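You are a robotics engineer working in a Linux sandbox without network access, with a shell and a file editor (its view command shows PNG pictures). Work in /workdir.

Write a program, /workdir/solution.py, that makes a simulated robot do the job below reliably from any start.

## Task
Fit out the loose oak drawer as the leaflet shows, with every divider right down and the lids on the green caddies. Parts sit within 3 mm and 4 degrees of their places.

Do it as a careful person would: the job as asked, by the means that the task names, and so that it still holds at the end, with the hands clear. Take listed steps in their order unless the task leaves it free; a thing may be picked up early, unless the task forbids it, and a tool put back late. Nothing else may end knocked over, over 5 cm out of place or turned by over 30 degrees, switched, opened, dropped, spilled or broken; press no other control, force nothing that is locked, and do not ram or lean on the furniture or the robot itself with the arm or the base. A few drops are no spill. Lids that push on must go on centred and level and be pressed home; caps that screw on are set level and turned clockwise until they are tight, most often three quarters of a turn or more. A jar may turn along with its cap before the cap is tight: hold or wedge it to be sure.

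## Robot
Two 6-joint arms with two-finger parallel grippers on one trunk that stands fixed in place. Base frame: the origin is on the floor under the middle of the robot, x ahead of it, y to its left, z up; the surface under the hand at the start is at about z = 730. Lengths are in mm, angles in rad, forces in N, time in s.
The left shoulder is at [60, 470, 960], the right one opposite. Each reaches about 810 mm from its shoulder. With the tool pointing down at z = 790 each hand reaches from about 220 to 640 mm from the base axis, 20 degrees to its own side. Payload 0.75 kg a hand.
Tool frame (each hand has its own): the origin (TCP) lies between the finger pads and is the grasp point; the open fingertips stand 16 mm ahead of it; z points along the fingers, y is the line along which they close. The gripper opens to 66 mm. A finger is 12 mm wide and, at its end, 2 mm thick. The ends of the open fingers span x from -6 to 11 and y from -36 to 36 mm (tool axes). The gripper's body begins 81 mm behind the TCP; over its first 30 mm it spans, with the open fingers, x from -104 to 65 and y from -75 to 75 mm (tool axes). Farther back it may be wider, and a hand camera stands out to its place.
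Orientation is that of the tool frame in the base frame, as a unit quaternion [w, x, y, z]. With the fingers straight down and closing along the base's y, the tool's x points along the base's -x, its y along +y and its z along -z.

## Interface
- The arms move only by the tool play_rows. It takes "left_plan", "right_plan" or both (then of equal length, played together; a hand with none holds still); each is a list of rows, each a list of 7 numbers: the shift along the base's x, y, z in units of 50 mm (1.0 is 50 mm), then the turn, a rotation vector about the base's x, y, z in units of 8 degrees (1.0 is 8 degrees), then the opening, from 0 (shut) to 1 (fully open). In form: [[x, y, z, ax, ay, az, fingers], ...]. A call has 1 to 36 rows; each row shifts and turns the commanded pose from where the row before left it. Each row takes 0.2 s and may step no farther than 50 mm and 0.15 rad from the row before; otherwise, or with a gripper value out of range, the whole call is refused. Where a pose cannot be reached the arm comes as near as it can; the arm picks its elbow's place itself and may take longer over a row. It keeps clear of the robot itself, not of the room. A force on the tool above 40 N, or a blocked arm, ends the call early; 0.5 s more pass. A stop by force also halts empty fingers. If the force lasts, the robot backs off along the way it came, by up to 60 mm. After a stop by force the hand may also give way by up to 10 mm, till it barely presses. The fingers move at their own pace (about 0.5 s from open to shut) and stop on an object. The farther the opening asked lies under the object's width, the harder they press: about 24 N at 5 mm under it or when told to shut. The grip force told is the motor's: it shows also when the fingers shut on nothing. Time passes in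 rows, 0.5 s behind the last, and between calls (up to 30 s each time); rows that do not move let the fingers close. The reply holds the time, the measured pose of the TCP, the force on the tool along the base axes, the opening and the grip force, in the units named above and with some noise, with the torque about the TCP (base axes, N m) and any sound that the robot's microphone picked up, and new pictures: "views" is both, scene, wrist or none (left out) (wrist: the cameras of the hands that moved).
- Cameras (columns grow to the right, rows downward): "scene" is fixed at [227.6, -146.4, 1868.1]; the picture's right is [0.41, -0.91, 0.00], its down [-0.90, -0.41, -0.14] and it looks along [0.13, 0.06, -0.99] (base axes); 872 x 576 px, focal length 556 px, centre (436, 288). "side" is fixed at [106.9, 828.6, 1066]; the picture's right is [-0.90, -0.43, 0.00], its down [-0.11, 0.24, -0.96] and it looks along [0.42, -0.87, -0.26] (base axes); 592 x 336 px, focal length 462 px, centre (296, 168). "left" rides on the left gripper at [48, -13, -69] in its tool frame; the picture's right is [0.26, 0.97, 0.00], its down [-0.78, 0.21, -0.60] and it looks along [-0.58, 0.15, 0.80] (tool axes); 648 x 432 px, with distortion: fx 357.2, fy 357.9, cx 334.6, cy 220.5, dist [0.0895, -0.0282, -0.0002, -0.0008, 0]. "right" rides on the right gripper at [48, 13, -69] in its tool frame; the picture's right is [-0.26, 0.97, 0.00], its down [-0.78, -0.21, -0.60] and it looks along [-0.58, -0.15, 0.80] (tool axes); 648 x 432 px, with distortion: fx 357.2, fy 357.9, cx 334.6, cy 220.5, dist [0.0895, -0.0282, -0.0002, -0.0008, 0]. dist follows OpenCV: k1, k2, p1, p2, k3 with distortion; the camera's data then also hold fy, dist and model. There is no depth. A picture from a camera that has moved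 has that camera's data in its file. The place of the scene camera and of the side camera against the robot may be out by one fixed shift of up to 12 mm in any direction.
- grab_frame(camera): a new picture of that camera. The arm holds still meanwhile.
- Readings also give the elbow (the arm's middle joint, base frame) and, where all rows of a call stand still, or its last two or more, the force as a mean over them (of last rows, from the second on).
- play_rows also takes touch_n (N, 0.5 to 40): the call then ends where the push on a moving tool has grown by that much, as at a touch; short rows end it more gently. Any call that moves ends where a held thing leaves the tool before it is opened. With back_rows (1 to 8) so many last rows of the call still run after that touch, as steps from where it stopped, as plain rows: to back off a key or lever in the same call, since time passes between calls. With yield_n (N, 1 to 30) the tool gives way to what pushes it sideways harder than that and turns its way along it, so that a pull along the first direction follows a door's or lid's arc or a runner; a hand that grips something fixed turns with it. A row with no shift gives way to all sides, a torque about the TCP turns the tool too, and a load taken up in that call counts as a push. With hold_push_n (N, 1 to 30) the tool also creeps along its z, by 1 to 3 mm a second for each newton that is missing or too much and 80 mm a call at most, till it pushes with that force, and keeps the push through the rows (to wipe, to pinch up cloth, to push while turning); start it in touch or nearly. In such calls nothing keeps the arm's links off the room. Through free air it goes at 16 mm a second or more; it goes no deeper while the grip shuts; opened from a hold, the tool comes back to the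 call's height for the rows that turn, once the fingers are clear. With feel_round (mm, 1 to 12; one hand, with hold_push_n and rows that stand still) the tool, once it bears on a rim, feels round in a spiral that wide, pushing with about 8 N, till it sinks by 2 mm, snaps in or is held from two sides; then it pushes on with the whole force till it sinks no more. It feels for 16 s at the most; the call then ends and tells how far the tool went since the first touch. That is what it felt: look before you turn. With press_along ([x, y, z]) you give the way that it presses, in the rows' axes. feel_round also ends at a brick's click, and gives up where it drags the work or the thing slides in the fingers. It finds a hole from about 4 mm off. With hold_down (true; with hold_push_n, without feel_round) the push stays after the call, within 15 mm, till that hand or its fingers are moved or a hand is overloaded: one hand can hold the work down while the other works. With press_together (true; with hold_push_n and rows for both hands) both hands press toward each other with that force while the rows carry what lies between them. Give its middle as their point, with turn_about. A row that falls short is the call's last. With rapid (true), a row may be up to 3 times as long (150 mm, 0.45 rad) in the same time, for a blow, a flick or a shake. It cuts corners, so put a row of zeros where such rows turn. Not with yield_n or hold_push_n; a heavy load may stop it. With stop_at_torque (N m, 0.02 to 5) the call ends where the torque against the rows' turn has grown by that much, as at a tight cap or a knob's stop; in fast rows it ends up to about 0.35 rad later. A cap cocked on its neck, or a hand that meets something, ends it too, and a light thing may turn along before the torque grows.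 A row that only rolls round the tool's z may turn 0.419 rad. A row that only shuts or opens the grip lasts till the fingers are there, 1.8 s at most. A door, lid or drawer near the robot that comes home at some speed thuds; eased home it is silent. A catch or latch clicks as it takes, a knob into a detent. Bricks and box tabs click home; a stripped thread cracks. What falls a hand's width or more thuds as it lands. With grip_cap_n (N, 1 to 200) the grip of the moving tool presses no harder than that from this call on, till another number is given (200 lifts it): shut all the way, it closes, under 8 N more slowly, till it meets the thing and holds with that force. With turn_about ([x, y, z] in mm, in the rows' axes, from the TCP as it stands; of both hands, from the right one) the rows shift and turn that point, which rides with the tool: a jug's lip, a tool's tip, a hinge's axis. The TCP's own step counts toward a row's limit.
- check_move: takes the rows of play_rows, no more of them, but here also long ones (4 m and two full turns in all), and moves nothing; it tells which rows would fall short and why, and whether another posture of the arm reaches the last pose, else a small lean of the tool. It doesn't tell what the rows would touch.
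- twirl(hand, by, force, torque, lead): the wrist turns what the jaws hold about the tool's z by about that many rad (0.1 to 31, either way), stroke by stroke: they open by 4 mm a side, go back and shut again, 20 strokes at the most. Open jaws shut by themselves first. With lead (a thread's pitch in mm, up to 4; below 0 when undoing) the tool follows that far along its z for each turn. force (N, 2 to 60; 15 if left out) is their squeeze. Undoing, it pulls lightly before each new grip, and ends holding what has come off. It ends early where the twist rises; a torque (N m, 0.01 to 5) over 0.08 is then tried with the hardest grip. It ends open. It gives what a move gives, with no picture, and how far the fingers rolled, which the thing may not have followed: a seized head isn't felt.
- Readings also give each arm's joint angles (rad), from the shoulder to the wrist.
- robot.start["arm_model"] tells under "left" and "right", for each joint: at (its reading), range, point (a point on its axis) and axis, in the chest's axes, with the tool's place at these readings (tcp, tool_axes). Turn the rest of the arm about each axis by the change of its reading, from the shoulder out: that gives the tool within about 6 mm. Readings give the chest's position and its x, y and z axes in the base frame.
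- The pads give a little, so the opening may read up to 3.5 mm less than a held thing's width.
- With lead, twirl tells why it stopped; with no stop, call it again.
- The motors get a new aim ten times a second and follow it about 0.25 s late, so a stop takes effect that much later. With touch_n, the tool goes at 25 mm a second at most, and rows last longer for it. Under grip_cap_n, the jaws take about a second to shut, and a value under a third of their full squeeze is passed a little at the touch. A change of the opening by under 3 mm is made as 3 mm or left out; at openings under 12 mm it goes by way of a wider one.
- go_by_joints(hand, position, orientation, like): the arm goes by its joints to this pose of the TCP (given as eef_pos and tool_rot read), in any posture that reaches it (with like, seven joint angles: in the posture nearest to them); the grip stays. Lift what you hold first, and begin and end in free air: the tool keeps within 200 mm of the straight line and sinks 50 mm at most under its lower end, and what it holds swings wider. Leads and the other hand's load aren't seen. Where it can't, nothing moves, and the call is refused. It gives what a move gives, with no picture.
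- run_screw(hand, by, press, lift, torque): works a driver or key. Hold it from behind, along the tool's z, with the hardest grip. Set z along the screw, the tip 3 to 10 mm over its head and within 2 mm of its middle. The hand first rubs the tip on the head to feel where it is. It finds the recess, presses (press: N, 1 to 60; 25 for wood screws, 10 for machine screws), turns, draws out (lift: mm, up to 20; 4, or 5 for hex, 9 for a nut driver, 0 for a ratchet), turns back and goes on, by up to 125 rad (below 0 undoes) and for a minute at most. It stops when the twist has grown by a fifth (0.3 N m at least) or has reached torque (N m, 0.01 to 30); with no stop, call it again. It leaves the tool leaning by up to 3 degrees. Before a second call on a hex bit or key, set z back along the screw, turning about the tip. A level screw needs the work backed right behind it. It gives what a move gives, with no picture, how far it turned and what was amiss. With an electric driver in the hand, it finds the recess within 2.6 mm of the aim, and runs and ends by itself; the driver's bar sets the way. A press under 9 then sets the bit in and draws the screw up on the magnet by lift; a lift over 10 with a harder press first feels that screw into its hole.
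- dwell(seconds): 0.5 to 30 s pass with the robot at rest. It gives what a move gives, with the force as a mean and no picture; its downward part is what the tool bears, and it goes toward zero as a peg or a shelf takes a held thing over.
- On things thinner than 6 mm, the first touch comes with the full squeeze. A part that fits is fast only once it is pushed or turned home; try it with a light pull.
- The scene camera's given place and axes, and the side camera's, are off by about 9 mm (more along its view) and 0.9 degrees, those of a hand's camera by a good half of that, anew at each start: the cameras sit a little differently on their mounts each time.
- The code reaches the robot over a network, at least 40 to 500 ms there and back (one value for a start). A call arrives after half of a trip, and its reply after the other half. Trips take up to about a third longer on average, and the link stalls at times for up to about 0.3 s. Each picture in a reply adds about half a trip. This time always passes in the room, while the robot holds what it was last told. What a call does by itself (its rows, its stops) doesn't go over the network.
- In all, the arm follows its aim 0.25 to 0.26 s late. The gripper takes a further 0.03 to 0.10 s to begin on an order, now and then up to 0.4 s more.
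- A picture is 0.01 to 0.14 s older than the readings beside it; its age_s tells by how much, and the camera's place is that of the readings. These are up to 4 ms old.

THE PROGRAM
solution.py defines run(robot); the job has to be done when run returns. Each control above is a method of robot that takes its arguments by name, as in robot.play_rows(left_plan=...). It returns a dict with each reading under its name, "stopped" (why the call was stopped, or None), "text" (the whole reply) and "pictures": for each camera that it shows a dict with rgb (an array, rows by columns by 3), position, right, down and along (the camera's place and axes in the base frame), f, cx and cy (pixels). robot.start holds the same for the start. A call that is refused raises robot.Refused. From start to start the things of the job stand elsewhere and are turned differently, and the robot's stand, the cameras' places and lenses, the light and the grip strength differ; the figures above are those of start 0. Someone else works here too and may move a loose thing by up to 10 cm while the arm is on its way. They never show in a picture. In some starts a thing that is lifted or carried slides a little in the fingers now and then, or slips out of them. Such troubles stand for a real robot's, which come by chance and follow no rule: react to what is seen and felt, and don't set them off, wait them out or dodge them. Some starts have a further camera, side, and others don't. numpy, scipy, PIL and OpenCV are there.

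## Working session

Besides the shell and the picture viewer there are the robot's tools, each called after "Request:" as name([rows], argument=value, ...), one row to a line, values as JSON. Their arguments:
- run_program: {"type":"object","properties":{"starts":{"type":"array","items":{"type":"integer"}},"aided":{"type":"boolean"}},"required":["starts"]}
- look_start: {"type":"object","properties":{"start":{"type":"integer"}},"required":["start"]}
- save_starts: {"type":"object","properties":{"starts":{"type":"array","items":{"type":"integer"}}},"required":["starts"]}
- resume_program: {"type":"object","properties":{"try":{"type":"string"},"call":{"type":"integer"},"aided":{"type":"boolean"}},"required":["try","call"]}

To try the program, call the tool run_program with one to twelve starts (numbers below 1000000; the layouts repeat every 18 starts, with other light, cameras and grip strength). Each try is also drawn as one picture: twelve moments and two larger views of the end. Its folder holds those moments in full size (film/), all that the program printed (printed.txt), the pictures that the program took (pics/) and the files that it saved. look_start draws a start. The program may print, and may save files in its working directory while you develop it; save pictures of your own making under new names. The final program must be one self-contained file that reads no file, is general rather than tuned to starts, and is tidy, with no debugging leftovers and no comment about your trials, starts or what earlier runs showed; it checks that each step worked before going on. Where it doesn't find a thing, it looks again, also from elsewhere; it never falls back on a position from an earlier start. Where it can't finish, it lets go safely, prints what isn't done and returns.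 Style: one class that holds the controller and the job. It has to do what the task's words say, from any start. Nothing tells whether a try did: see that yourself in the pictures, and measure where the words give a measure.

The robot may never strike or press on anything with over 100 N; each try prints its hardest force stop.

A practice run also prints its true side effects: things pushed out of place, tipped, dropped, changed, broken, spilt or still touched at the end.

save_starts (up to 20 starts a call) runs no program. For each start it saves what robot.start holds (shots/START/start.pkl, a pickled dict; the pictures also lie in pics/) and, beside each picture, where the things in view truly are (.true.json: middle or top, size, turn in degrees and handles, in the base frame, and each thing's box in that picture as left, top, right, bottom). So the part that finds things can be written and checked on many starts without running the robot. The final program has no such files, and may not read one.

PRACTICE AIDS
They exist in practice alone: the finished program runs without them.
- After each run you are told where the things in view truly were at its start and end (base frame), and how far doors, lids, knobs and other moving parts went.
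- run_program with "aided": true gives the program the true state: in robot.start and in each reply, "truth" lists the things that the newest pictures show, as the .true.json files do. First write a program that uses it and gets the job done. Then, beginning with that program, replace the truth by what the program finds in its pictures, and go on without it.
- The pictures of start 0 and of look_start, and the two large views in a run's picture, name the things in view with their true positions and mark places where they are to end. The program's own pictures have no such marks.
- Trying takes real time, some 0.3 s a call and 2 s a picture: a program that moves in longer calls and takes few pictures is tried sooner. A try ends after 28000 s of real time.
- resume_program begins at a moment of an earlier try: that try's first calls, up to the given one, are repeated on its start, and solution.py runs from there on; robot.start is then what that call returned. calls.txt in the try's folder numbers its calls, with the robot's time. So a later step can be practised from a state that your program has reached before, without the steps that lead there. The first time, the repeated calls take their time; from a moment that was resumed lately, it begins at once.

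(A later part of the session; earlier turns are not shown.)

View /workdir/pics/a.png

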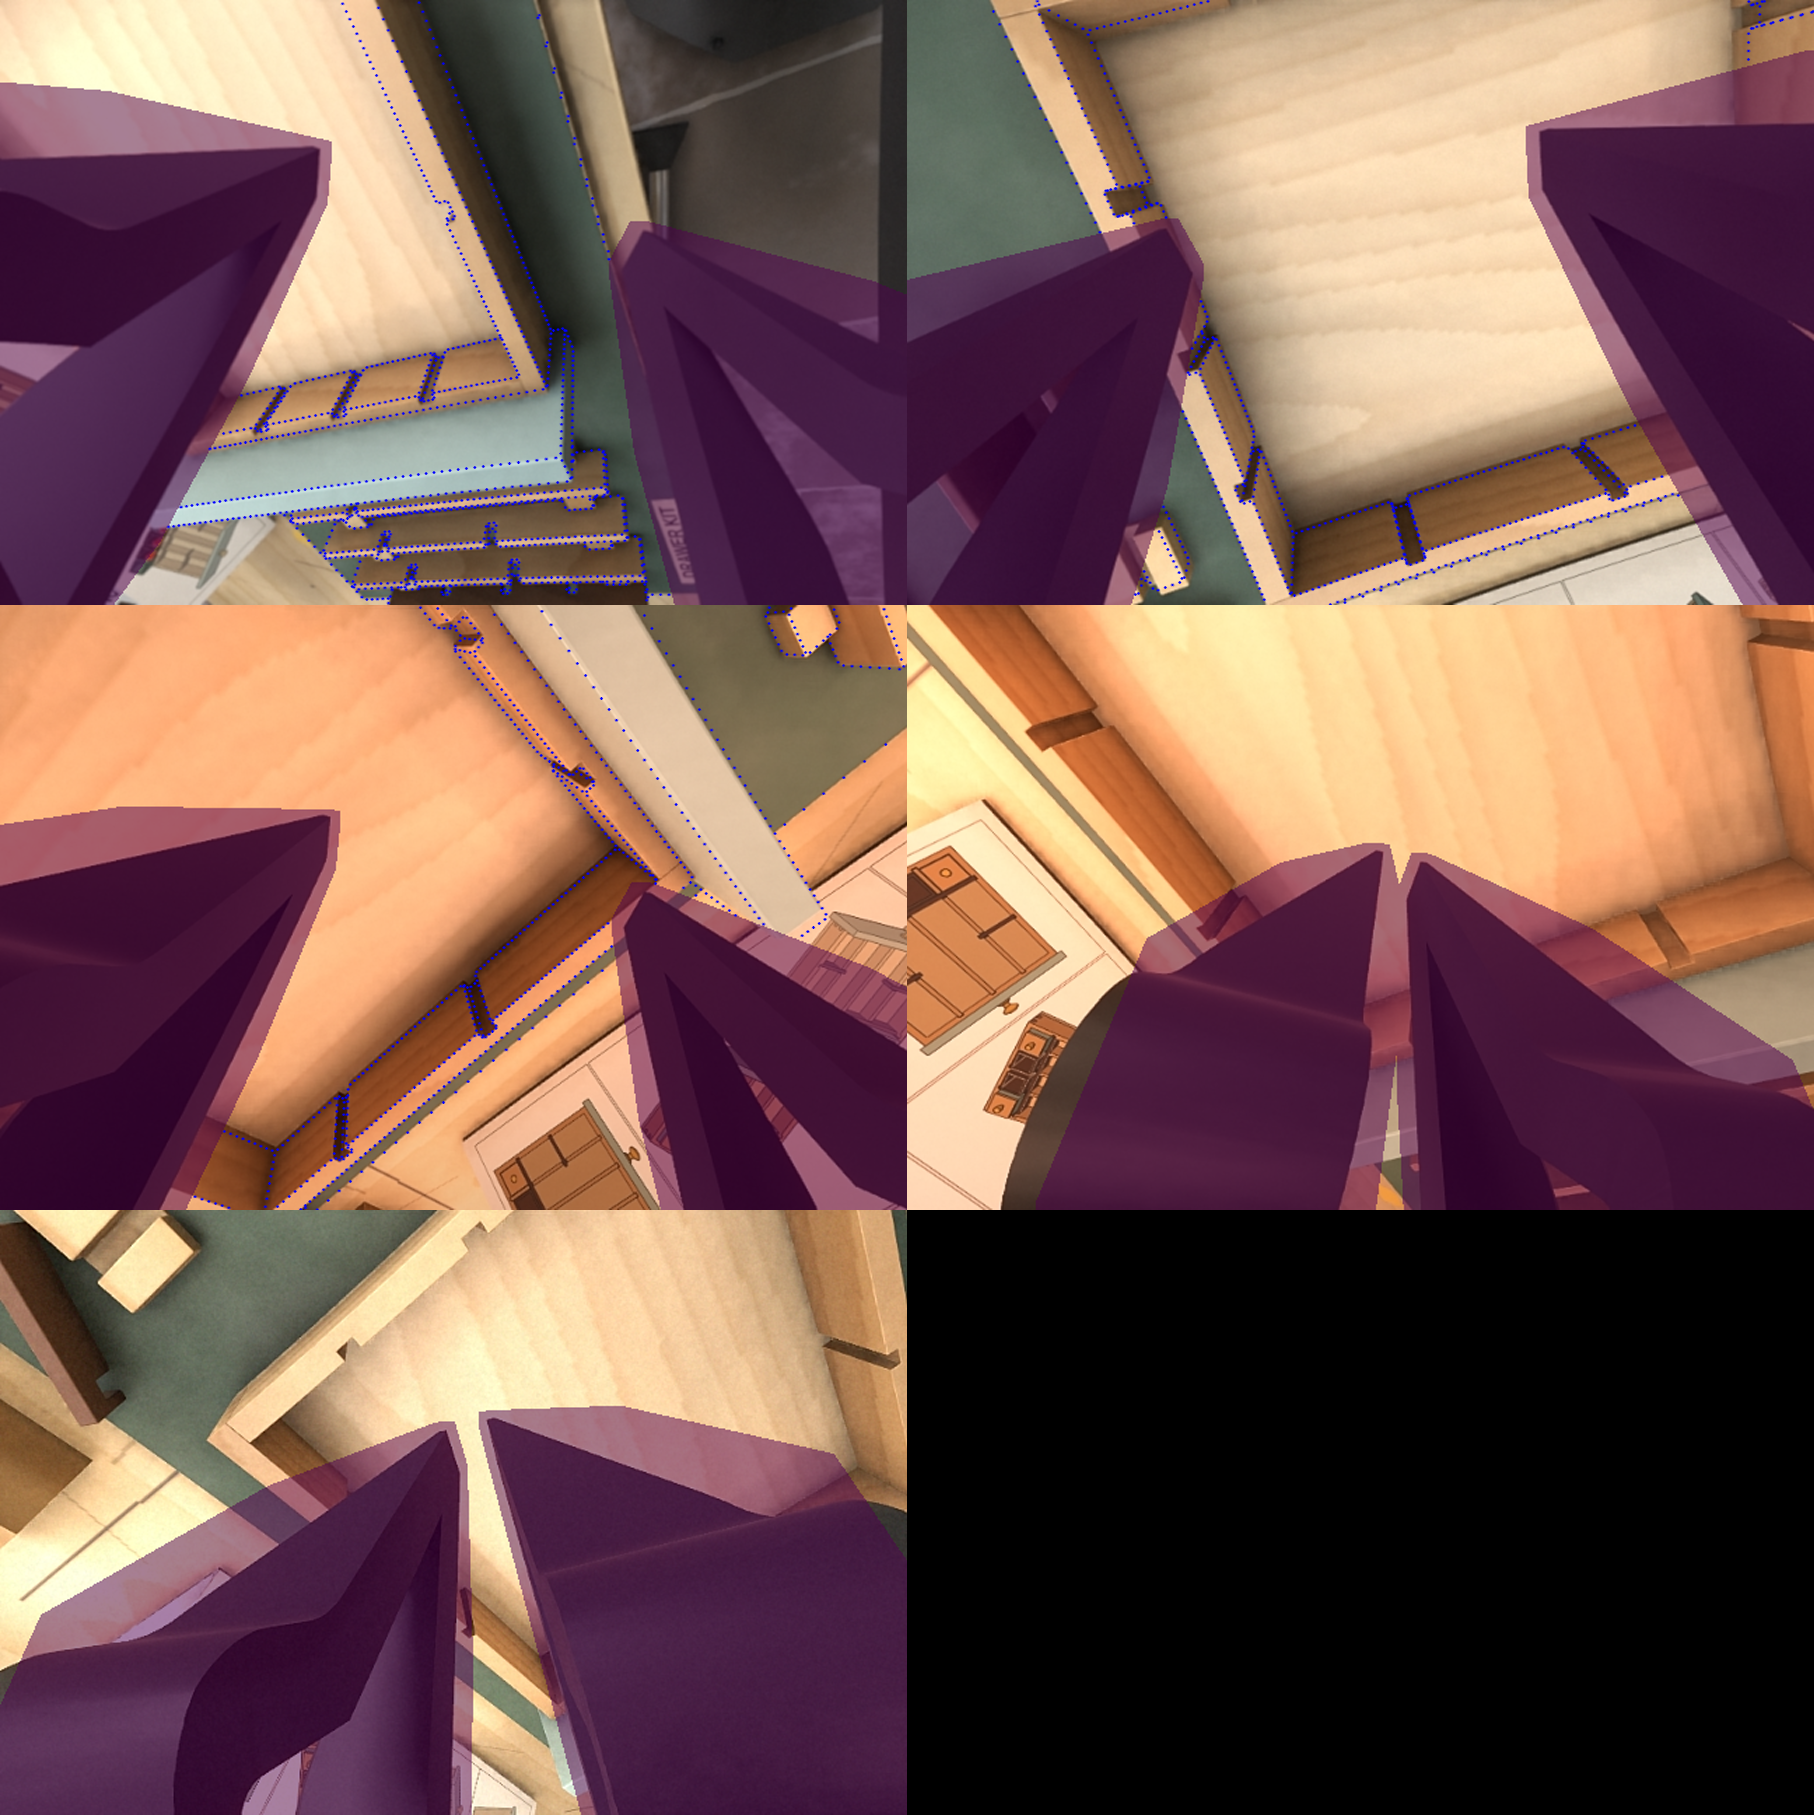

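```bash
cd /workdir && ls . src dev runs && wc -l src/* dev/*.py
```

```text
.:
dev
pics
runs
shots
solution.py
src
start0

dev:
base.py
cal1.pkl
cal2.pkl
e1.py
e2.py
e3.py
e4.py
lib.py
mont.py
t1.py
t2.py
t3.py
t4.py
t5.py
t6.py
t7.py
t8.py
t9.py
vis0.py

runs:
002_start0
003_start14
003_start2
004_start2
005_start14

src:
10_geometry.py
20_shapes.py
25_arm.py
30_vision.py
   52 src/10_geometry.py
  138 src/20_shapes.py
   76 src/25_arm.py
  228 src/30_vision.py
   60 dev/base.py
   14 dev/e1.py
   23 dev/e2.py
   13 dev/e3.py
   25 dev/e4.py
   37 dev/lib.py
   15 dev/mont.py
    9 dev/t1.py
   25 dev/t2.py
   26 dev/t3.py
   13 dev/t4.py
   16 dev/t5.py
   10 dev/t6.py
   34 dev/t7.py
   11 dev/t8.py
   31 dev/t9.py
  147 dev/vis0.py
 1003 total
```

```bash
cd /workdir && cat src/10_geometry.py src/20_shapes.py src/25_arm.py
```

```text
import itertools
from types import SimpleNamespace as Record

import cv2
import numpy as np
from scipy.spatial.transform import Rotation

# ---------------------------------------------------------------- poses (4 x 4 matrices, mm)

X, Y, Z = np.eye(3)


def pose(position=(0, 0, 0), axes=np.eye(3)):
    matrix = np.eye(4)
    matrix[:3, :3], matrix[:3, 3] = axes, position
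    return matrix


def turn(axis, degrees):
    """The pose that turns about an axis through the origin."""
    return pose(axes=cv2.Rodrigues(np.asarray(axis, float) * np.radians(degrees))[0])


def inverse(matrix):
    return pose(-matrix[:3, 3] @ matrix[:3, :3], matrix[:3, :3].T)


def place(matrix, points):
    """Points of a frame in the frame's parent; the matrix may be a stack."""
    return points @ np.swapaxes(matrix[..., :3, :3], -1, -2) + (
        matrix[:3, 3] if matrix.ndim == 2 else matrix[..., None, :3, 3])


def moved(matrix, step):
    """The pose after a shift and a turn about its own origin, both in base axes."""
    return pose(matrix[:3, 3] + step[:3], cv2.Rodrigues(np.array(step[3:], float))[0] @ matrix[:3, :3])


def offset(matrix, origin):
    """The step that `moved` needs to get from origin to matrix."""
    spin = Rotation.from_matrix(matrix[:3, :3] @ origin[:3, :3].T).as_rotvec()
    return np.r_[matrix[:3, 3] - origin[:3, 3], spin]


def unit(vectors):
    return vectors / np.maximum(np.linalg.norm(vectors, axis=-1, keepdims=True), 1e-9)


def spread(mm, degrees):
    """Standard deviations of a pose: three shifts and three turns."""
    return np.r_[np.broadcast_to(mm, 3), np.radians(np.broadcast_to(degrees, 3))].astype(float)


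# ---------------------------------------------------------------- the things, as unions of boxes

OAK, PLY, WALNUT, PAINT, FELT, BRASS, UNKNOWN = range(7)
TOP_COLOUR = np.array([[215, 172, 132], [222, 195, 155], [118, 82, 74], [160, 190, 190],
                       [78, 98, 88], [215, 175, 70], [128, 128, 128]], float)
SIDE_COLOUR = np.array([[150, 108, 70], [150, 120, 80], [62, 40, 35], [92, 114, 108],
                        [120, 105, 75], [170, 120, 35], [128, 128, 128]], float)

BOARD_TOP = 739.0        # height of the kit board, the plane that all measuring refers to
BOARD_THICK = 9.0
FLOOR, RIM = 12.0, 52.0  # the drawer's floor and the top of its walls, over its underside
LANES = (-65.0, 0.0, 65.0)
SHORT_ROW, LONG_ROW, CELL_ROW = 30.0, -74.0, -106.5
GROOVE = 4.6             # half the width of grooves and notches


def carve(boxes, cut):
    """What is left of boxes (rows of low and high corner) outside the cut."""
    left = []
    for box in boxes:
        if (np.minimum(box[1], cut[1]) <= np.maximum(box[0], cut[0])).any():
            left.append(box)
            continue
        box = box.copy()
        for axis in (2, 0, 1):
            for side, sticks_out in enumerate((box[0, axis] < cut[0, axis], box[1, axis] > cut[1, axis])):
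                if sticks_out:
                    piece = box.copy()
                    piece[1 - side, axis] = box[side, axis] = cut[side, axis]
                    left.append(piece)
    return left


def creases(boxes):
    """The straight edges of a union of boxes, as pairs of end points."""
    ticks = [np.unique(boxes[:, :, axis]) for axis in range(3)]
    full = np.zeros([len(t) + 1 for t in ticks], int)
    for box in boxes:
        full[tuple(slice(*np.searchsorted(ticks[a], box[:, a]) + 1) for a in range(3))] = 1
    edges = []
    for a, b, c in ((0, 1, 2), (1, 2, 0), (2, 0, 1)):
        cells = full.transpose(a, b, c)
        code = cells[:, :-1, :-1] + 2 * cells[:, 1:, :-1] + 4 * cells[:, :-1, 1:] + 8 * cells[:, 1:, 1:]
        code[np.isin(code, (3, 5, 10, 12, 15))] = 0
        for j, k in zip(*np.nonzero(code.any(0))):
            changes = np.flatnonzero(np.diff(code[:, j, k]))
            for first, last in zip(changes, changes[1:]):
                if code[first + 1, j, k]:
                    edge = np.empty((2, 3))
                    edge[:, a], edge[:, b], edge[:, c] = ticks[a][[first, last]], ticks[b][j], ticks[c][k]
                    edges.append(edge)
    return np.array(edges)


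def make_shape(kind, solids, cuts=(), rounded=()):
    """Solids are (material, x0, x1, y0, y1, z0, z1); the rounded ones show no straight edges."""
    def corners(limits):
        return np.array(limits, float).reshape(3, 2).T

    boxes, materials = [], []
    for material, *limits in solids:
        pieces = [corners(limits)]
        for cut in cuts:
            pieces = carve(pieces, corners(cut))
        boxes += pieces
        materials += [material] * len(pieces)
    edges = creases(np.array(boxes))
    boxes = np.array(boxes + [corners(limits) for _, *limits in rounded])
    materials = np.array(materials + [solid[0] for solid in rounded])
    return Record(kind=kind, boxes=boxes, materials=materials, edges=edges,
                  bounds=np.array([boxes[:, 0].min(0), boxes[:, 1].max(0)]))


def divider_shape(kind, material, length, notches, z0, z1):
    return make_shape(kind, [(material, -length / 2, length / 2, -4, 4, -16, 16)],
                      [(x - GROOVE, x + GROOVE, -4, 4, z0, z1) for x in notches])


def caddy_shape(kind, material):
    return make_shape(kind, [(material, -27, 27, -27, 27, -29, 29)], [(-22, 22, -22, 22, -24, 29)])


SHAPES = {shape.kind: shape for shape in (
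    make_shape("drawer",
               [(PLY, -126, 126, -135, 135, 0, FLOOR), (OAK, -138, 138, -147, -135, 0, RIM),
                (OAK, -138, 138, 135, 147, 0, RIM), (OAK, -138, -126, -135, 135, 0, RIM),
                (OAK, 126, 138, -135, 135, 0, RIM), (PAINT, -147, 147, 147, 165, 0, 100)],
               [(x - GROOVE, x + GROOVE, -140, 140, FLOOR, RIM) for x in LANES]
               + [(-131, 131, y - GROOVE, y + GROOVE, FLOOR, RIM) for y in (SHORT_ROW, LONG_ROW)],
               [(BRASS, -14, 14, 165, 194, 44, 72)]),
    make_shape("board",
               [(FELT, -190, 190, -460, 460, -BOARD_THICK, 0), (PLY, -124, -102, 235, 440, 0, 14),
                (PLY, 87, 109, 235, 440, 0, 14), (PLY, 85, 125, -305, -205, 0, 14)],
               [(-130, 130, y - GROOVE, y + GROOVE, 4, 14) for y in (-285, -225, 255, 310, 365, 420)]),
    divider_shape("lane divider", OAK, 278, (-SHORT_ROW, -LONG_ROW), 0, 16),
    divider_shape("one-slot divider", OAK, 278, (-LONG_ROW,), 0, 16),
    divider_shape("long divider", WALNUT, 260, LANES, -16, 0),
    divider_shape("short divider", WALNUT, 75, (27.5,), -16, 0),
    caddy_shape("green caddy", PAINT),
    caddy_shape("walnut caddy", WALNUT),
    make_shape("lid", [(OAK, -27, 27, -27, 27, 0, 5), (OAK, -21, 21, -21, 21, -6, 0)], (),
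               [(BRASS, -7.5, 7.5, -7.5, 7.5, 8, 25)]))}
TABLE = make_shape("table", [(PLY, -210, 420, -620, 640, -40, -BOARD_THICK)])


def make_thing(shape, where):
    return Record(shape=shape, kind=shape.kind, pose=where)


def cast(things, eye, directions):
    """For rays from one point: the distance to the first surface, its material and how far it faces up."""
    count = len(directions)
    reach, material, up = np.full(count, np.inf), np.full(count, UNKNOWN), np.ones(count)
    for thing in things:
        start = place(inverse(thing.pose), eye)
        slopes = 1 / (directions @ thing.pose[:3, :3] + 1e-12)
        planes = (thing.shape.bounds - start)[:, None] * slopes
        near = np.flatnonzero((planes.min(0).max(1) < np.minimum(planes.max(0).min(1), reach))
                              & (planes.max(0).min(1) > 0))
        planes = (thing.shape.boxes - start).transpose(1, 0, 2)[:, None] * slopes[near, None]
        entries = np.minimum(*planes)
        enter, leave = entries.max(2), np.maximum(*planes).min(2)
        enter[(enter >= leave) | (enter < 0)] = np.inf
        box = enter.argmin(1)
        hit = np.flatnonzero(enter.min(1) < reach[near])
        rays, box = near[hit], box[hit]
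        face = entries[hit, box].argmax(1)
        reach[rays], material[rays] = enter[hit, box], thing.shape.materials[box]
        up[rays] = -np.sign(slopes[rays, face]) * thing.pose[2, face]
    return reach, material, up


def shade(material, up):
    """The usual colour of a surface."""
    lit = np.clip((up - 0.2) / 0.6, 0, 1)[..., None]
    return lit * TOP_COLOUR[material] + (1 - lit) * SIDE_COLOUR[material]


# ---------------------------------------------------------------- the arm

SIDE = {"left": -1, "right": 1}
OTHER = {"left": "right", "right": "left"}
DOWN = turn(Y, 180)      # fingers straight down, closing along the base's y
FULL_OPENING = 66.0
UPPER_ARM, FOREARM, HAND = np.array([60.0, 0, 300]), 300.0, 199.7
TIP_CORNER = np.array([7.0, 1.0, 16.0])   # the fingertip's corner nearest the camera, with shut jaws


def shoulder(hand):
    return np.array([60.0, -470.0 * SIDE[hand], 960.0])


def links(hand, joints):
    """The frames of the six joints, then that of the tool."""
    angles = np.degrees(joints) * [SIDE[hand], 1, 1, SIDE[hand], 1, SIDE[hand]]
    frames = [pose(shoulder(hand))]
    for shift, axis, angle in zip((0 * Z, 0 * Z, UPPER_ARM, FOREARM * Z, 0 * Z, 0 * Z), (Z, Y, Y, Z, Y, Z), angles):
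        frames.append(frames[-1] @ pose(shift) @ turn(axis, angle))
    return frames[1:] + [frames[-1] @ pose(HAND * Z)]


def jacobian(hand, joints):
    """Shift and turn of the tool for each joint's radian."""
    *frames, tool = links(hand, joints)
    axes = np.array([frame[:3, 1] if k in (1, 2, 4) else frame[:3, 2] * SIDE[hand] for k, frame in enumerate(frames)])
    return np.c_[np.cross(axes, [tool[:3, 3] - frame[:3, 3] for frame in frames]), axes].T


def wrist(tool):
    return tool[:3, 3] - HAND * tool[:3, 2]


def stretch(hand, tool):
    """Distance from shoulder to wrist; the arm is straight at 606 mm."""
    return np.linalg.norm(wrist(tool) - shoulder(hand))


def joints_for(hand, tool):
    """Joint angles for a tool pose, with the elbow up."""
    upper, lean = np.linalg.norm(UPPER_ARM), np.arctan2(UPPER_ARM[0], UPPER_ARM[2])
    span = wrist(tool) - shoulder(hand)
    bend = np.arccos(np.clip((span @ span - upper ** 2 - FOREARM ** 2) / (2 * upper * FOREARM), -1, 1))
    swing = np.arctan2(span[1], span[0])
    lift = np.arctan2(np.hypot(*span[:2]), span[2]) - np.arctan2(FOREARM * np.sin(bend), upper + FOREARM * np.cos(bend))
    rest = (turn(Z, np.degrees(swing)) @ turn(Y, np.degrees(lift + bend)))[:3, :3].T @ tool[:3, :3]
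    roll, pitch, twist = np.arctan2(rest[1, 2], rest[0, 2]), np.arccos(rest[2, 2]), np.arctan2(rest[2, 1], -rest[2, 0])
    return np.array([swing * SIDE[hand], lift - lean, bend + lean, roll * SIDE[hand], pitch, twist * SIDE[hand]])


def block(xs, ys, zs):
    return np.array(list(itertools.product(xs, ys, zs)), float)


def finger_hulls(opening):
    """Corner points of the two fingers, in tool axes."""
    finger = np.r_[block((-3, 7), (0, 2), [16]), block((-19, 21), (3, 17), [-20]),
                   block((-25, 27), (5, 25), [-44]), block((-19, 19), (7, 25), [-70])] + Y * opening / 2
    return [finger, finger * [1, -1, 1]]


BODY_HULLS = [block((-32, 34), (-76, 76), (-70, -106)), block((30, 68), (-26, 26), (-64, -88)),
              block((-106, -25), (-24, 24), (-88, -134)), block((-36, 36), (-36, 36), (-100, -225))]


def arm_hulls(hand, tool, opening):
    """Point sets in the base frame whose convex hulls cover the arm."""
    hulls = [place(tool, hull) for hull in finger_hulls(opening) + BODY_HULLS]
    frames = links(hand, joints_for(hand, tool))
    cube = block(*[(-45, 45)] * 3)
    for near, far in ((1, 2), (2, 3)):
        hulls.append(np.r_[place(frames[near], cube), place(frames[far], cube)])
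    return hulls
```

```bash
cd /workdir && cat src/30_vision.py dev/lib.py dev/base.py
```

```text
# ---------------------------------------------------------------- pictures

def make_view(picture):
    """A picture with its camera; `free` marks the pixels that the robot itself does not cover."""
    left, _, right = np.linalg.svd(np.array([picture["right"], picture["down"], picture["along"]]).T)
    rgb = np.asarray(picture["rgb"])
    return Record(pose=pose(picture["position"], left @ right), rgb=rgb,
                  image=cv2.GaussianBlur(rgb.astype(np.float32), (0, 0), 0.6),
                  focal=np.array([picture["f"], picture.get("fy", picture["f"])]),
                  centre=np.array([picture["cx"], picture["cy"]]) - 0.5,
                  dist=np.array(picture.get("dist", np.zeros(5)), float),
                  free=np.ones(rgb.shape[:2], bool), gain=np.ones(3))


def project(view, points, camera=None):
    """Pixels of points; what lies behind the camera or far beside it lands outside the picture."""
    camera = view.pose if camera is None else camera
    local = (points - camera[..., None, :3, 3]) @ camera[..., :3, :3]
    flat = np.clip(local[..., :2] / np.maximum(local[..., 2:], 1e-3), -30, 30)
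    square = np.minimum((flat * flat).sum(-1, keepdims=True), 2.0)
    return flat * (1 + view.dist[0] * square + view.dist[1] * square ** 2) * view.focal + view.centre


def sight_lines(view, pixels):
    """Unit directions of pixels, in base axes."""
    bent = flat = (pixels - view.centre) / view.focal
    for _ in range(4):
        square = (flat * flat).sum(-1, keepdims=True)
        flat = bent / (1 + view.dist[0] * square + view.dist[1] * square ** 2)
    return unit(np.concatenate([flat, np.ones_like(flat[..., :1])], -1)) @ view.pose[:3, :3].T


def lookup(table, pixels, outside=0):
    """Entries of a table of the picture's size at the nearest pixels."""
    column, row = np.moveaxis(np.rint(pixels).astype(int), -1, 0)
    inside = (column >= 0) & (column < table.shape[1]) & (row >= 0) & (row < table.shape[0])
    values = table[row * inside, column * inside]
    values[~inside] = outside
    return values


def edge_samples(view, thing, world, spacing):
    """Points on the thing's edges that the view shows: places, directions, and the colour step to expect."""
    eye, edges = view.pose[:3, 3], place(thing.pose, thing.shape.edges)
    spans = edges[:, 1] - edges[:, 0]
    length = np.linalg.norm(np.cross(spans, unit(edges.mean(1) - eye)), axis=1)
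    pixels = length * view.focal[0] / np.linalg.norm(edges.mean(1) - eye, axis=1)
    counts = np.minimum(np.where(pixels > 3, np.ceil(pixels / spacing), 0), 80).astype(int)
    which = np.repeat(np.arange(len(edges)), counts)
    share = (np.arange(len(which)) - np.repeat(np.cumsum(counts) - counts, counts) + 0.5) / counts[which]
    points, along = edges[which, 0] + spans[which] * share[:, None], unit(spans[which])
    keep = lookup(view.free, project(view, points))
    points, along = points[keep], along[keep]
    distance = np.linalg.norm(points - eye, axis=1)
    keep = cast(world, eye, unit(points - eye))[0] > distance - 0.2
    points, along, distance = points[keep], along[keep], distance[keep]
    across = unit(np.cross(along, points - eye)) * (1.3 * distance / view.focal[0])[:, None]
    _, material, up = cast(world, eye, unit(np.r_[points - across, points + across] - eye))
    colours = (shade(material, up) * view.gain).reshape(2, -1, 3)
    step = (colours[1] - colours[0]) * (material.reshape(2, -1) != UNKNOWN).all(0)[:, None]
    return Record(points=place(inverse(thing.pose), points), along=along @ thing.pose[:3, :3],
                  across=across @ thing.pose[:3, :3], step=step)


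def match_edges(view, thing, samples, reach):
    """Looks across each edge sample for the edge in the picture, up to `reach` pixels off."""
    points = place(thing.pose, samples.points)
    pixels = project(view, points)
    tangent = unit(project(view, place(thing.pose, samples.points + samples.along)) - pixels)
    normal = tangent[:, ::-1] * [-1, 1]
    side = project(view, place(thing.pose, samples.points + samples.across)) - pixels
    normal *= np.sign((side * normal).sum(1))[:, None]
    stops = np.arange(-np.ceil(reach) - 1, np.ceil(reach) + 1.1, 0.5)
    line = pixels[:, None] + stops[:, None] * normal[:, None]
    profile = sum(cv2.remap(view.image, (line + shift * tangent[:, None]).astype(np.float32), None,
                            cv2.INTER_CUBIC, borderMode=cv2.BORDER_REPLICATE) for shift in (-1.5, 0, 1.5)) / 3
    slope = profile[:, 2:] - profile[:, :-2]
    contrast = np.linalg.norm(samples.step, axis=1)
    signed = contrast > 25
    response = np.where(signed[:, None], (slope * unit(samples.step)[:, None]).sum(2),
                        0.6 * np.linalg.norm(slope, axis=2))
    middle, stops = response[:, 1:-1], stops[2:-2]
    peak = (middle >= response[:, :-2]) & (middle > response[:, 2:]) & (middle > 2.5)
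    peak &= lookup(view.free, line[:, 2:-2])
    score = peak * np.sqrt(np.abs(middle)) * np.exp(-(stops / (reach + 0.5)) ** 2)
    best, rows = score.argmax(1), np.arange(len(points))
    before, top, after = (response[rows, best + k] for k in range(3))
    error = stops[best] + 0.25 * (before - after) / np.minimum(before - 2 * top + after, -1e-6)
    weight = (score.max(1) > 0) * np.minimum(top / 14, 1) * np.where(signed, 1, 0.6 if reach < 3.5 else 0.2)
    depth = (points - view.pose[:3, 3]) @ view.pose[:3, 2]
    lever = normal @ view.pose[:3, :2].T
    lever -= ((points - view.pose[:3, 3]) * lever).sum(1, keepdims=True) / depth[:, None] * view.pose[:3, 2]
    return Record(points=points, error=np.where(weight > 0, error, 9), weight=weight, contrast=contrast,
                  lever=lever * (view.focal[0] / depth)[:, None])


def fit(views, things, world, doubts, reaches, spacing=6):
    """Moves cameras and things until the things' edges lie on the edges in the pictures.

    `doubts` pairs each camera or thing that may move with the spread of its present pose. Each of
    them gets the covariance of the result; each thing gets the number of edge samples that were
    `seen` and the share of them that `agree` with the pictures."""
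    slot = {id(item): slice(6 * k, 6 * k + 6) for k, (item, _) in enumerate(doubts)}
    origins = [item.pose for item, _ in doubts]
    prior = np.concatenate([doubt for _, doubt in doubts] + [[]]) ** -2.0
    for round_, reach in enumerate(reaches):
        if round_ % 2 == 0:
            pairs = [(view, thing, edge_samples(view, thing, world, spacing)) for view in views for thing in things]
            pairs = [pair for pair in pairs if len(pair[2].points)]
        rows, errors, weights = [np.zeros((0, len(prior)))], [[]], [[]]
        for thing in things:
            thing.seen, thing.agree = 0.0, 0.0
        for view, thing, samples in pairs:
            match = match_edges(view, thing, samples, reach)
            block = np.zeros((len(match.error), len(prior)))
            for item, sign in ((thing, 1), (view, -1)):
                if id(item) in slot:
                    arm = match.points - item.pose[:3, 3]
                    block[:, slot[id(item)]] = sign * np.c_[match.lever, np.cross(arm, match.lever)]
            rows.append(block)
            errors.append(match.error)
            weights.append(match.weight)
            clear = match.contrast > 35
            thing.seen += clear.sum()
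            thing.agree += (clear * (np.abs(match.error) < 1.2) * np.minimum(2 * match.weight, 1)).sum()
        rows, errors, weights = np.concatenate(rows), np.concatenate(errors), np.concatenate(weights)
        drift = np.concatenate([offset(item.pose, origin) for (item, _), origin in zip(doubts, origins)] + [[]])
        step, normal = np.zeros(len(prior)), np.diag(prior)
        for width in (0.6, 0.4, 0.3, 0.25):
            trust = weights / (1 + ((errors - rows @ step) / (width * reach)) ** 2) ** 2 / max(1, reach / 2)
            normal = (rows.T * trust) @ rows + np.diag(prior)
            step = np.linalg.solve(normal, rows.T @ (trust * errors) - prior * drift)
        for item, _ in doubts:
            item.pose = moved(item.pose, step[slot[id(item)]])
    covariance = np.linalg.inv(normal)
    for item, _ in doubts:
        item.covariance = covariance[slot[id(item)], slot[id(item)]]
    for thing in things:
        thing.agree /= max(thing.seen, 1)


def cover(view, hulls, margin):
    """Takes convex bodies out of the view's free pixels."""
    mask = np.zeros(view.free.shape, np.uint8)
    for hull in hulls:
        depth = (hull - view.pose[:3, 3]) @ view.pose[:3, 2] - 6
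        front, back = depth > 0, depth <= 0
        share = (depth[front, None] / (depth[front, None] - depth[back]))[..., None]
        cuts = hull[front, None] * (1 - share) + hull[back] * share
        if front.any():
            pixels = project(view, np.r_[hull[front], cuts.reshape(-1, 3)])
            cv2.fillConvexPoly(mask, cv2.convexHull(pixels.astype(np.int32)), 1)
    view.free &= cv2.dilate(mask, np.ones((2 * margin + 1,) * 2, np.uint8)) == 0


def render(view, world, pixels):
    """The colours that the known things would give these pixels, where these are and their material."""
    directions = sight_lines(view, pixels)
    reach, material, up = cast(world, view.pose[:3, 3], directions)
    return shade(material, up), view.pose[:3, 3] + directions * np.minimum(reach, 5e3)[:, None], material


def pixel_grid(view, pitch):
    pixels = np.stack(np.meshgrid(*[np.arange(pitch // 2, n, pitch) for n in view.free.shape[::-1]]), -1)
    return pixels.reshape(-1, 2).astype(float)


def tone(colours):
    """Two hues and a brightness, each scaled by how much it varies over one surface."""
    red, green, blue = np.moveaxis(np.log(colours + np.float32(12)), -1, 0)
    return np.stack([(red - green) / 0.08, (green - blue) / 0.09, (red + green) / 0.55], -1)


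def balance(view, world):
    """Finds the camera's gain in each colour from the known surfaces in the view."""
    pixels = pixel_grid(view, 10)
    pixels = pixels[lookup(view.free, pixels)]
    colours, _, material = render(view, world, pixels)
    seen = lookup(view.image, pixels)
    usable = (material != UNKNOWN) & (seen.max(1) < 250)
    if usable.sum() > 30:
        ratio = np.log((seen[usable] + 4) / (colours[usable] + 4))
        view.gain = np.exp(np.median(ratio[:, 1]) + np.median(ratio - ratio[:, 1:2], axis=0))


def aim(view, world, degrees):
    """Turns a badly known camera until the known surfaces have the colours that the picture shows there."""
    pixels = pixel_grid(view, 12)
    colours, points, material = render(view, world, pixels)
    expected, points = tone(colours[material != UNKNOWN]), points[material != UNKNOWN]
    picture = tone(cv2.GaussianBlur(view.image, (0, 0), 1.5))
    for width, count in ((degrees, 13), (degrees / 4, 7)):
        angles = np.radians(np.linspace(-width, width, count))
        turns = Rotation.from_rotvec(block(angles, angles, angles[::2])).as_matrix()
        cameras = np.tile(view.pose, (len(turns), 1, 1))
        cameras[:, :3, :3] = view.pose[:3, :3] @ turns
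        spots = project(view, points, cameras)
        shown = lookup(view.free, spots)[..., None]
        gap = lookup(picture, spots) - expected
        gap -= (gap * shown).sum(1, keepdims=True) / np.maximum(shown.sum(1, keepdims=True), 1)
        cost = (np.minimum((gap * gap).sum(2, keepdims=True), 9) * shown).sum((1, 2))
        view.pose = cameras[np.argmin((cost + 900) / (shown.sum((1, 2)) + 100))]


def find_mount(views, mount, opening):
    """Where a hand's camera sits on the tool, from the fingertips in pictures with different backgrounds."""
    view = Record(**{**vars(views[0]), "pose": mount})
    brightest = np.max([v.image.max(2) for v in views], axis=0)
    dark = (brightest < 0.55 * np.percentile(brightest, 80)).astype(np.uint8)
    _, labels = cv2.connectedComponents(cv2.morphologyEx(dark, cv2.MORPH_OPEN, np.ones((3, 3), np.uint8)))
    rows, targets = [], []
    for side, finger in zip((1, -1), finger_hulls(opening)):
        corner = TIP_CORNER * [1, side, 1] + Y * side * opening / 2
        inside = lookup(labels, project(view, np.linspace(finger[:4].mean(0), finger[4:8].mean(0), 30)))
        if not inside.any():
            return None
        pixels = np.argwhere(labels == np.bincount(inside[inside > 0]).argmax())[:, ::-1]
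        pixels = pixels[np.linalg.norm(pixels - project(view, corner[None]), axis=1) < 70]
        if not len(pixels):
            return None
        line = sight_lines(view, pixels[np.argmin(pixels @ [0.6 * side, 1])] - [0.5 * side, 0.5])
        rows.append(np.eye(3) - np.outer(line, line))
        targets.append(rows[-1] @ corner)
    position, misfit = np.linalg.lstsq(np.vstack(rows), np.concatenate(targets), rcond=None)[:2]
    plausible = misfit[0] < 2 and np.linalg.norm(position - mount[:3, 3]) < 18
    return pose(position, mount[:3, :3]) if plausible else None

import glob,pickle,json,sys
for f in sorted(glob.glob('/workdir/src/*.py')): exec(compile(open(f).read(),f,'exec'))
np.set_printoptions(linewidth=200,suppress=True,precision=2)
def pics(run,tag=None):
    out=[]
    for e in pickle.load(open(f'runs/{run}/log.pkl','rb')):
        if (tag is None or e['tag']==tag) and e['rep'].get('pictures'):
            for c,p in e['rep']['pictures'].items(): out.append((c,p,e))
    return out
def save(im,n='pics/a.png'): cv2.imwrite(n,im[...,::-1])
def tile(ims,cols):
    h=max(i.shape[0] for i in ims);w=max(i.shape[1] for i in ims)
    W=np.zeros((h*((len(ims)+cols-1)//cols),w*cols,3),np.uint8)
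    for k,i in enumerate(ims): W[k//cols*h:k//cols*h+i.shape[0],k%cols*w:k%cols*w+i.shape[1]]=i
    return W
def draw(view,things,world,scale=1.5,label=''):
    im=view.rgb.copy(); im[~view.free]=im[~view.free]//2+[40,0,40]
    im=cv2.resize(im,None,fx=scale,fy=scale,interpolation=cv2.INTER_CUBIC)
    for t in things:
        s=edge_samples(view,t,world,4)
        for u in (project(view,place(t.pose,s.points))+.5)*scale-.5: cv2.circle(im,tuple((u*16).round().astype(int)),12,(0,0,255),-1,cv2.LINE_AA,4)
    cv2.putText(im,label,(4,14),0,.5,(255,255,0))
    return im
NAMES={'lane divider':'lane divider','one-slot divider':'one-slot divider','long walnut divider':'long divider','short walnut divider':'short divider','painted caddy':'green caddy','walnut caddy':'walnut caddy','caddy lid':'lid','loose oak drawer':'drawer','drawer kit board':'board'}
def from_truth(T):
    out=[]
    for x in T:
        if x['name'] not in NAMES: continue
        k=NAMES[x['name']]; P=pose(x['centre'])@turn(Z,x['yaw'])
        if k=='drawer': P=P@turn(Z,180)@pose([0,-23.5,-50])
        if k=='board': P=P@turn(Z,90)@pose([0,0,-2])
        if k=='lid': P=P@pose([0,0,-9.5])
        t=make_thing(SHAPES[k],P); t.tilt=x['tilt']; out.append(t)
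    return out
def truth(s): return from_truth(json.load(open(f'shots/{s}/pics/000_scene.true.json'))['things'])
def toolread(rep,h):
    w,x,y,z=rep[h+'_tool_rot']; return pose(rep[h+'_eef_pos'],Rotation.from_quat([x,y,z,w]).as_matrix())
import numpy as np, pickle, json
from scipy.spatial.transform import Rotation as Rot
DOWN = np.array([[-1.,0,0],[0,1,0],[0,0,-1]])
def Rz(d): return Rot.from_euler('z',d,degrees=True).as_matrix()
def Ry(d): return Rot.from_euler('y',d,degrees=True).as_matrix()
def Rx(d): return Rot.from_euler('x',d,degrees=True).as_matrix()
def q2m(q): return Rot.from_quat([q[1],q[2],q[3],q[0]]).as_matrix()
def m2q(R): q=Rot.from_matrix(R).as_quat(); return [q[3],q[0],q[1],q[2]]
SG={'left':-1,'right':1}
UP=np.hypot(300,60); OFF=np.arctan2(60,300); FORE=300.; TOOL=199.7
def shoulder(h): return np.array([60,-470.*SG[h],960])
def fk(h,q):
    s=SG[h]; d=np.degrees(q)
    A=Rz(s*d[0]); B=A@Ry(d[1]); C=B@Ry(d[2])
    R=C@Rz(s*d[3])@Ry(d[4])@Rz(s*d[5])
    return shoulder(h)+B@[60,0,300]+C@[0,0,FORE]+R@[0,0,TOOL],R
def ik(h,p,R):
    s=SG[h]; w=p-R[:,2]*TOOL-shoulder(h); L=np.linalg.norm(w)
    c=(L*L-UP*UP-FORE*FORE)/(2*UP*FORE)
    if c>1: return None
    e=np.arccos(c); az=np.arctan2(w[1],w[0])
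    a=np.arctan2(np.hypot(w[0],w[1]),w[2])-np.arctan2(FORE*np.sin(e),UP+FORE*np.cos(e))
    q2=a-OFF; q4=e+OFF
    M=(Rz(np.degrees(az))@Ry(np.degrees(q2+q4))).T@R
    return np.array([s*az,q2,q4,s*np.arctan2(M[1,2],M[0,2]),np.arccos(M[2,2]),s*np.arctan2(M[2,1],-M[2,0])])
def reach(h,p,R): return np.linalg.norm(np.array(p)-R[:,2]*TOOL-shoulder(h))
class Bot:
    def __init__(s, robot):
        s.r=robot; s.last=robot.start; s.log=[]
        s.cmd={h:[np.array(robot.start[h+'_eef_pos']), q2m(robot.start[h+'_tool_rot']), 1.0] for h in ('left','right')}
        s.log.append(dict(tag='start',h='',cmd=None,rep=dict(robot.start)))
    def pose(s,h): return np.array(s.last[h+'_eef_pos']), q2m(s.last[h+'_tool_rot'])
    def rows(s,h,p=None,R=None,g=None,step=40,n=None,hold=0):
        p0,R0,g0=s.cmd[h]
        p=p0 if p is None else np.array(p,float); R=R0 if R is None else R; g=g0 if g is None else g
        assert reach(h,p,R)<603,(h,p,reach(h,p,R))
        rv=Rot.from_matrix(R@R0.T).as_rotvec()
        w0=p0-R0[:,2]*TOOL; w1=p-R[:,2]*TOOL
        if n is None: n=int(max(1,np.ceil(np.linalg.norm(p-p0)/step),np.ceil(np.linalg.norm(rv)/0.14)))
        P=[w0+(w1-w0)*k/n+(Rot.from_rotvec(rv*k/n).as_matrix()@R0)[:,2]*TOOL for k in range(n+1)]
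        s.cmd[h]=[p,R,g]
        return [list((P[k+1]-P[k])/50)+list(np.degrees(rv)/8/n)+[g] for k in range(n)]+[[0]*6+[g]]*hold
    def go(s,h,p=None,R=None,g=None,step=40,n=None,hold=0,tag='',**kw):
        rows=s.rows(h,p,R,g,step,n,hold)
        for i in range(0,len(rows),36):
            s.last=s.r.play_rows(**{h+'_plan':rows[i:i+36]},**kw)
        s.rec(h,tag)
        return s.last
    def rec(s,h,tag):
        p,R=s.pose(h)
        s.log.append(dict(tag=tag,h=h,cmd=[np.array(a) for a in s.cmd[h]],rep=dict(s.last)))
        print(tag,h,'t %.1f'%s.last['time'],'cmd',s.cmd[h][0].round(1),'err',(p-s.cmd[h][0]).round(1),'rot',np.degrees(Rot.from_matrix(R@s.cmd[h][1].T).as_rotvec()).round(1),'F',s.last[h+'_wrist_force'],'w',s.last[h+'_gripper_width'],s.last[h+'_grasp_force'],s.last['stopped'])
    def grab(s,cam,tag=''):
        s.last=s.r.grab_frame(camera=cam); s.log.append(dict(tag=tag,h=cam,cmd=None,rep=dict(s.last))); return s.last
    def save(s): pickle.dump(s.log,open('log.pkl','wb'))
def jac(h,q):
    p,R=fk(h,q); J=[]
    for d in np.eye(6)*1e-5:
        p2,R2=fk(h,q+d); J.append(np.r_[(p2-p),Rot.from_matrix(R2@R.T).as_rotvec()]/1e-5)
    return np.array(J).T
```

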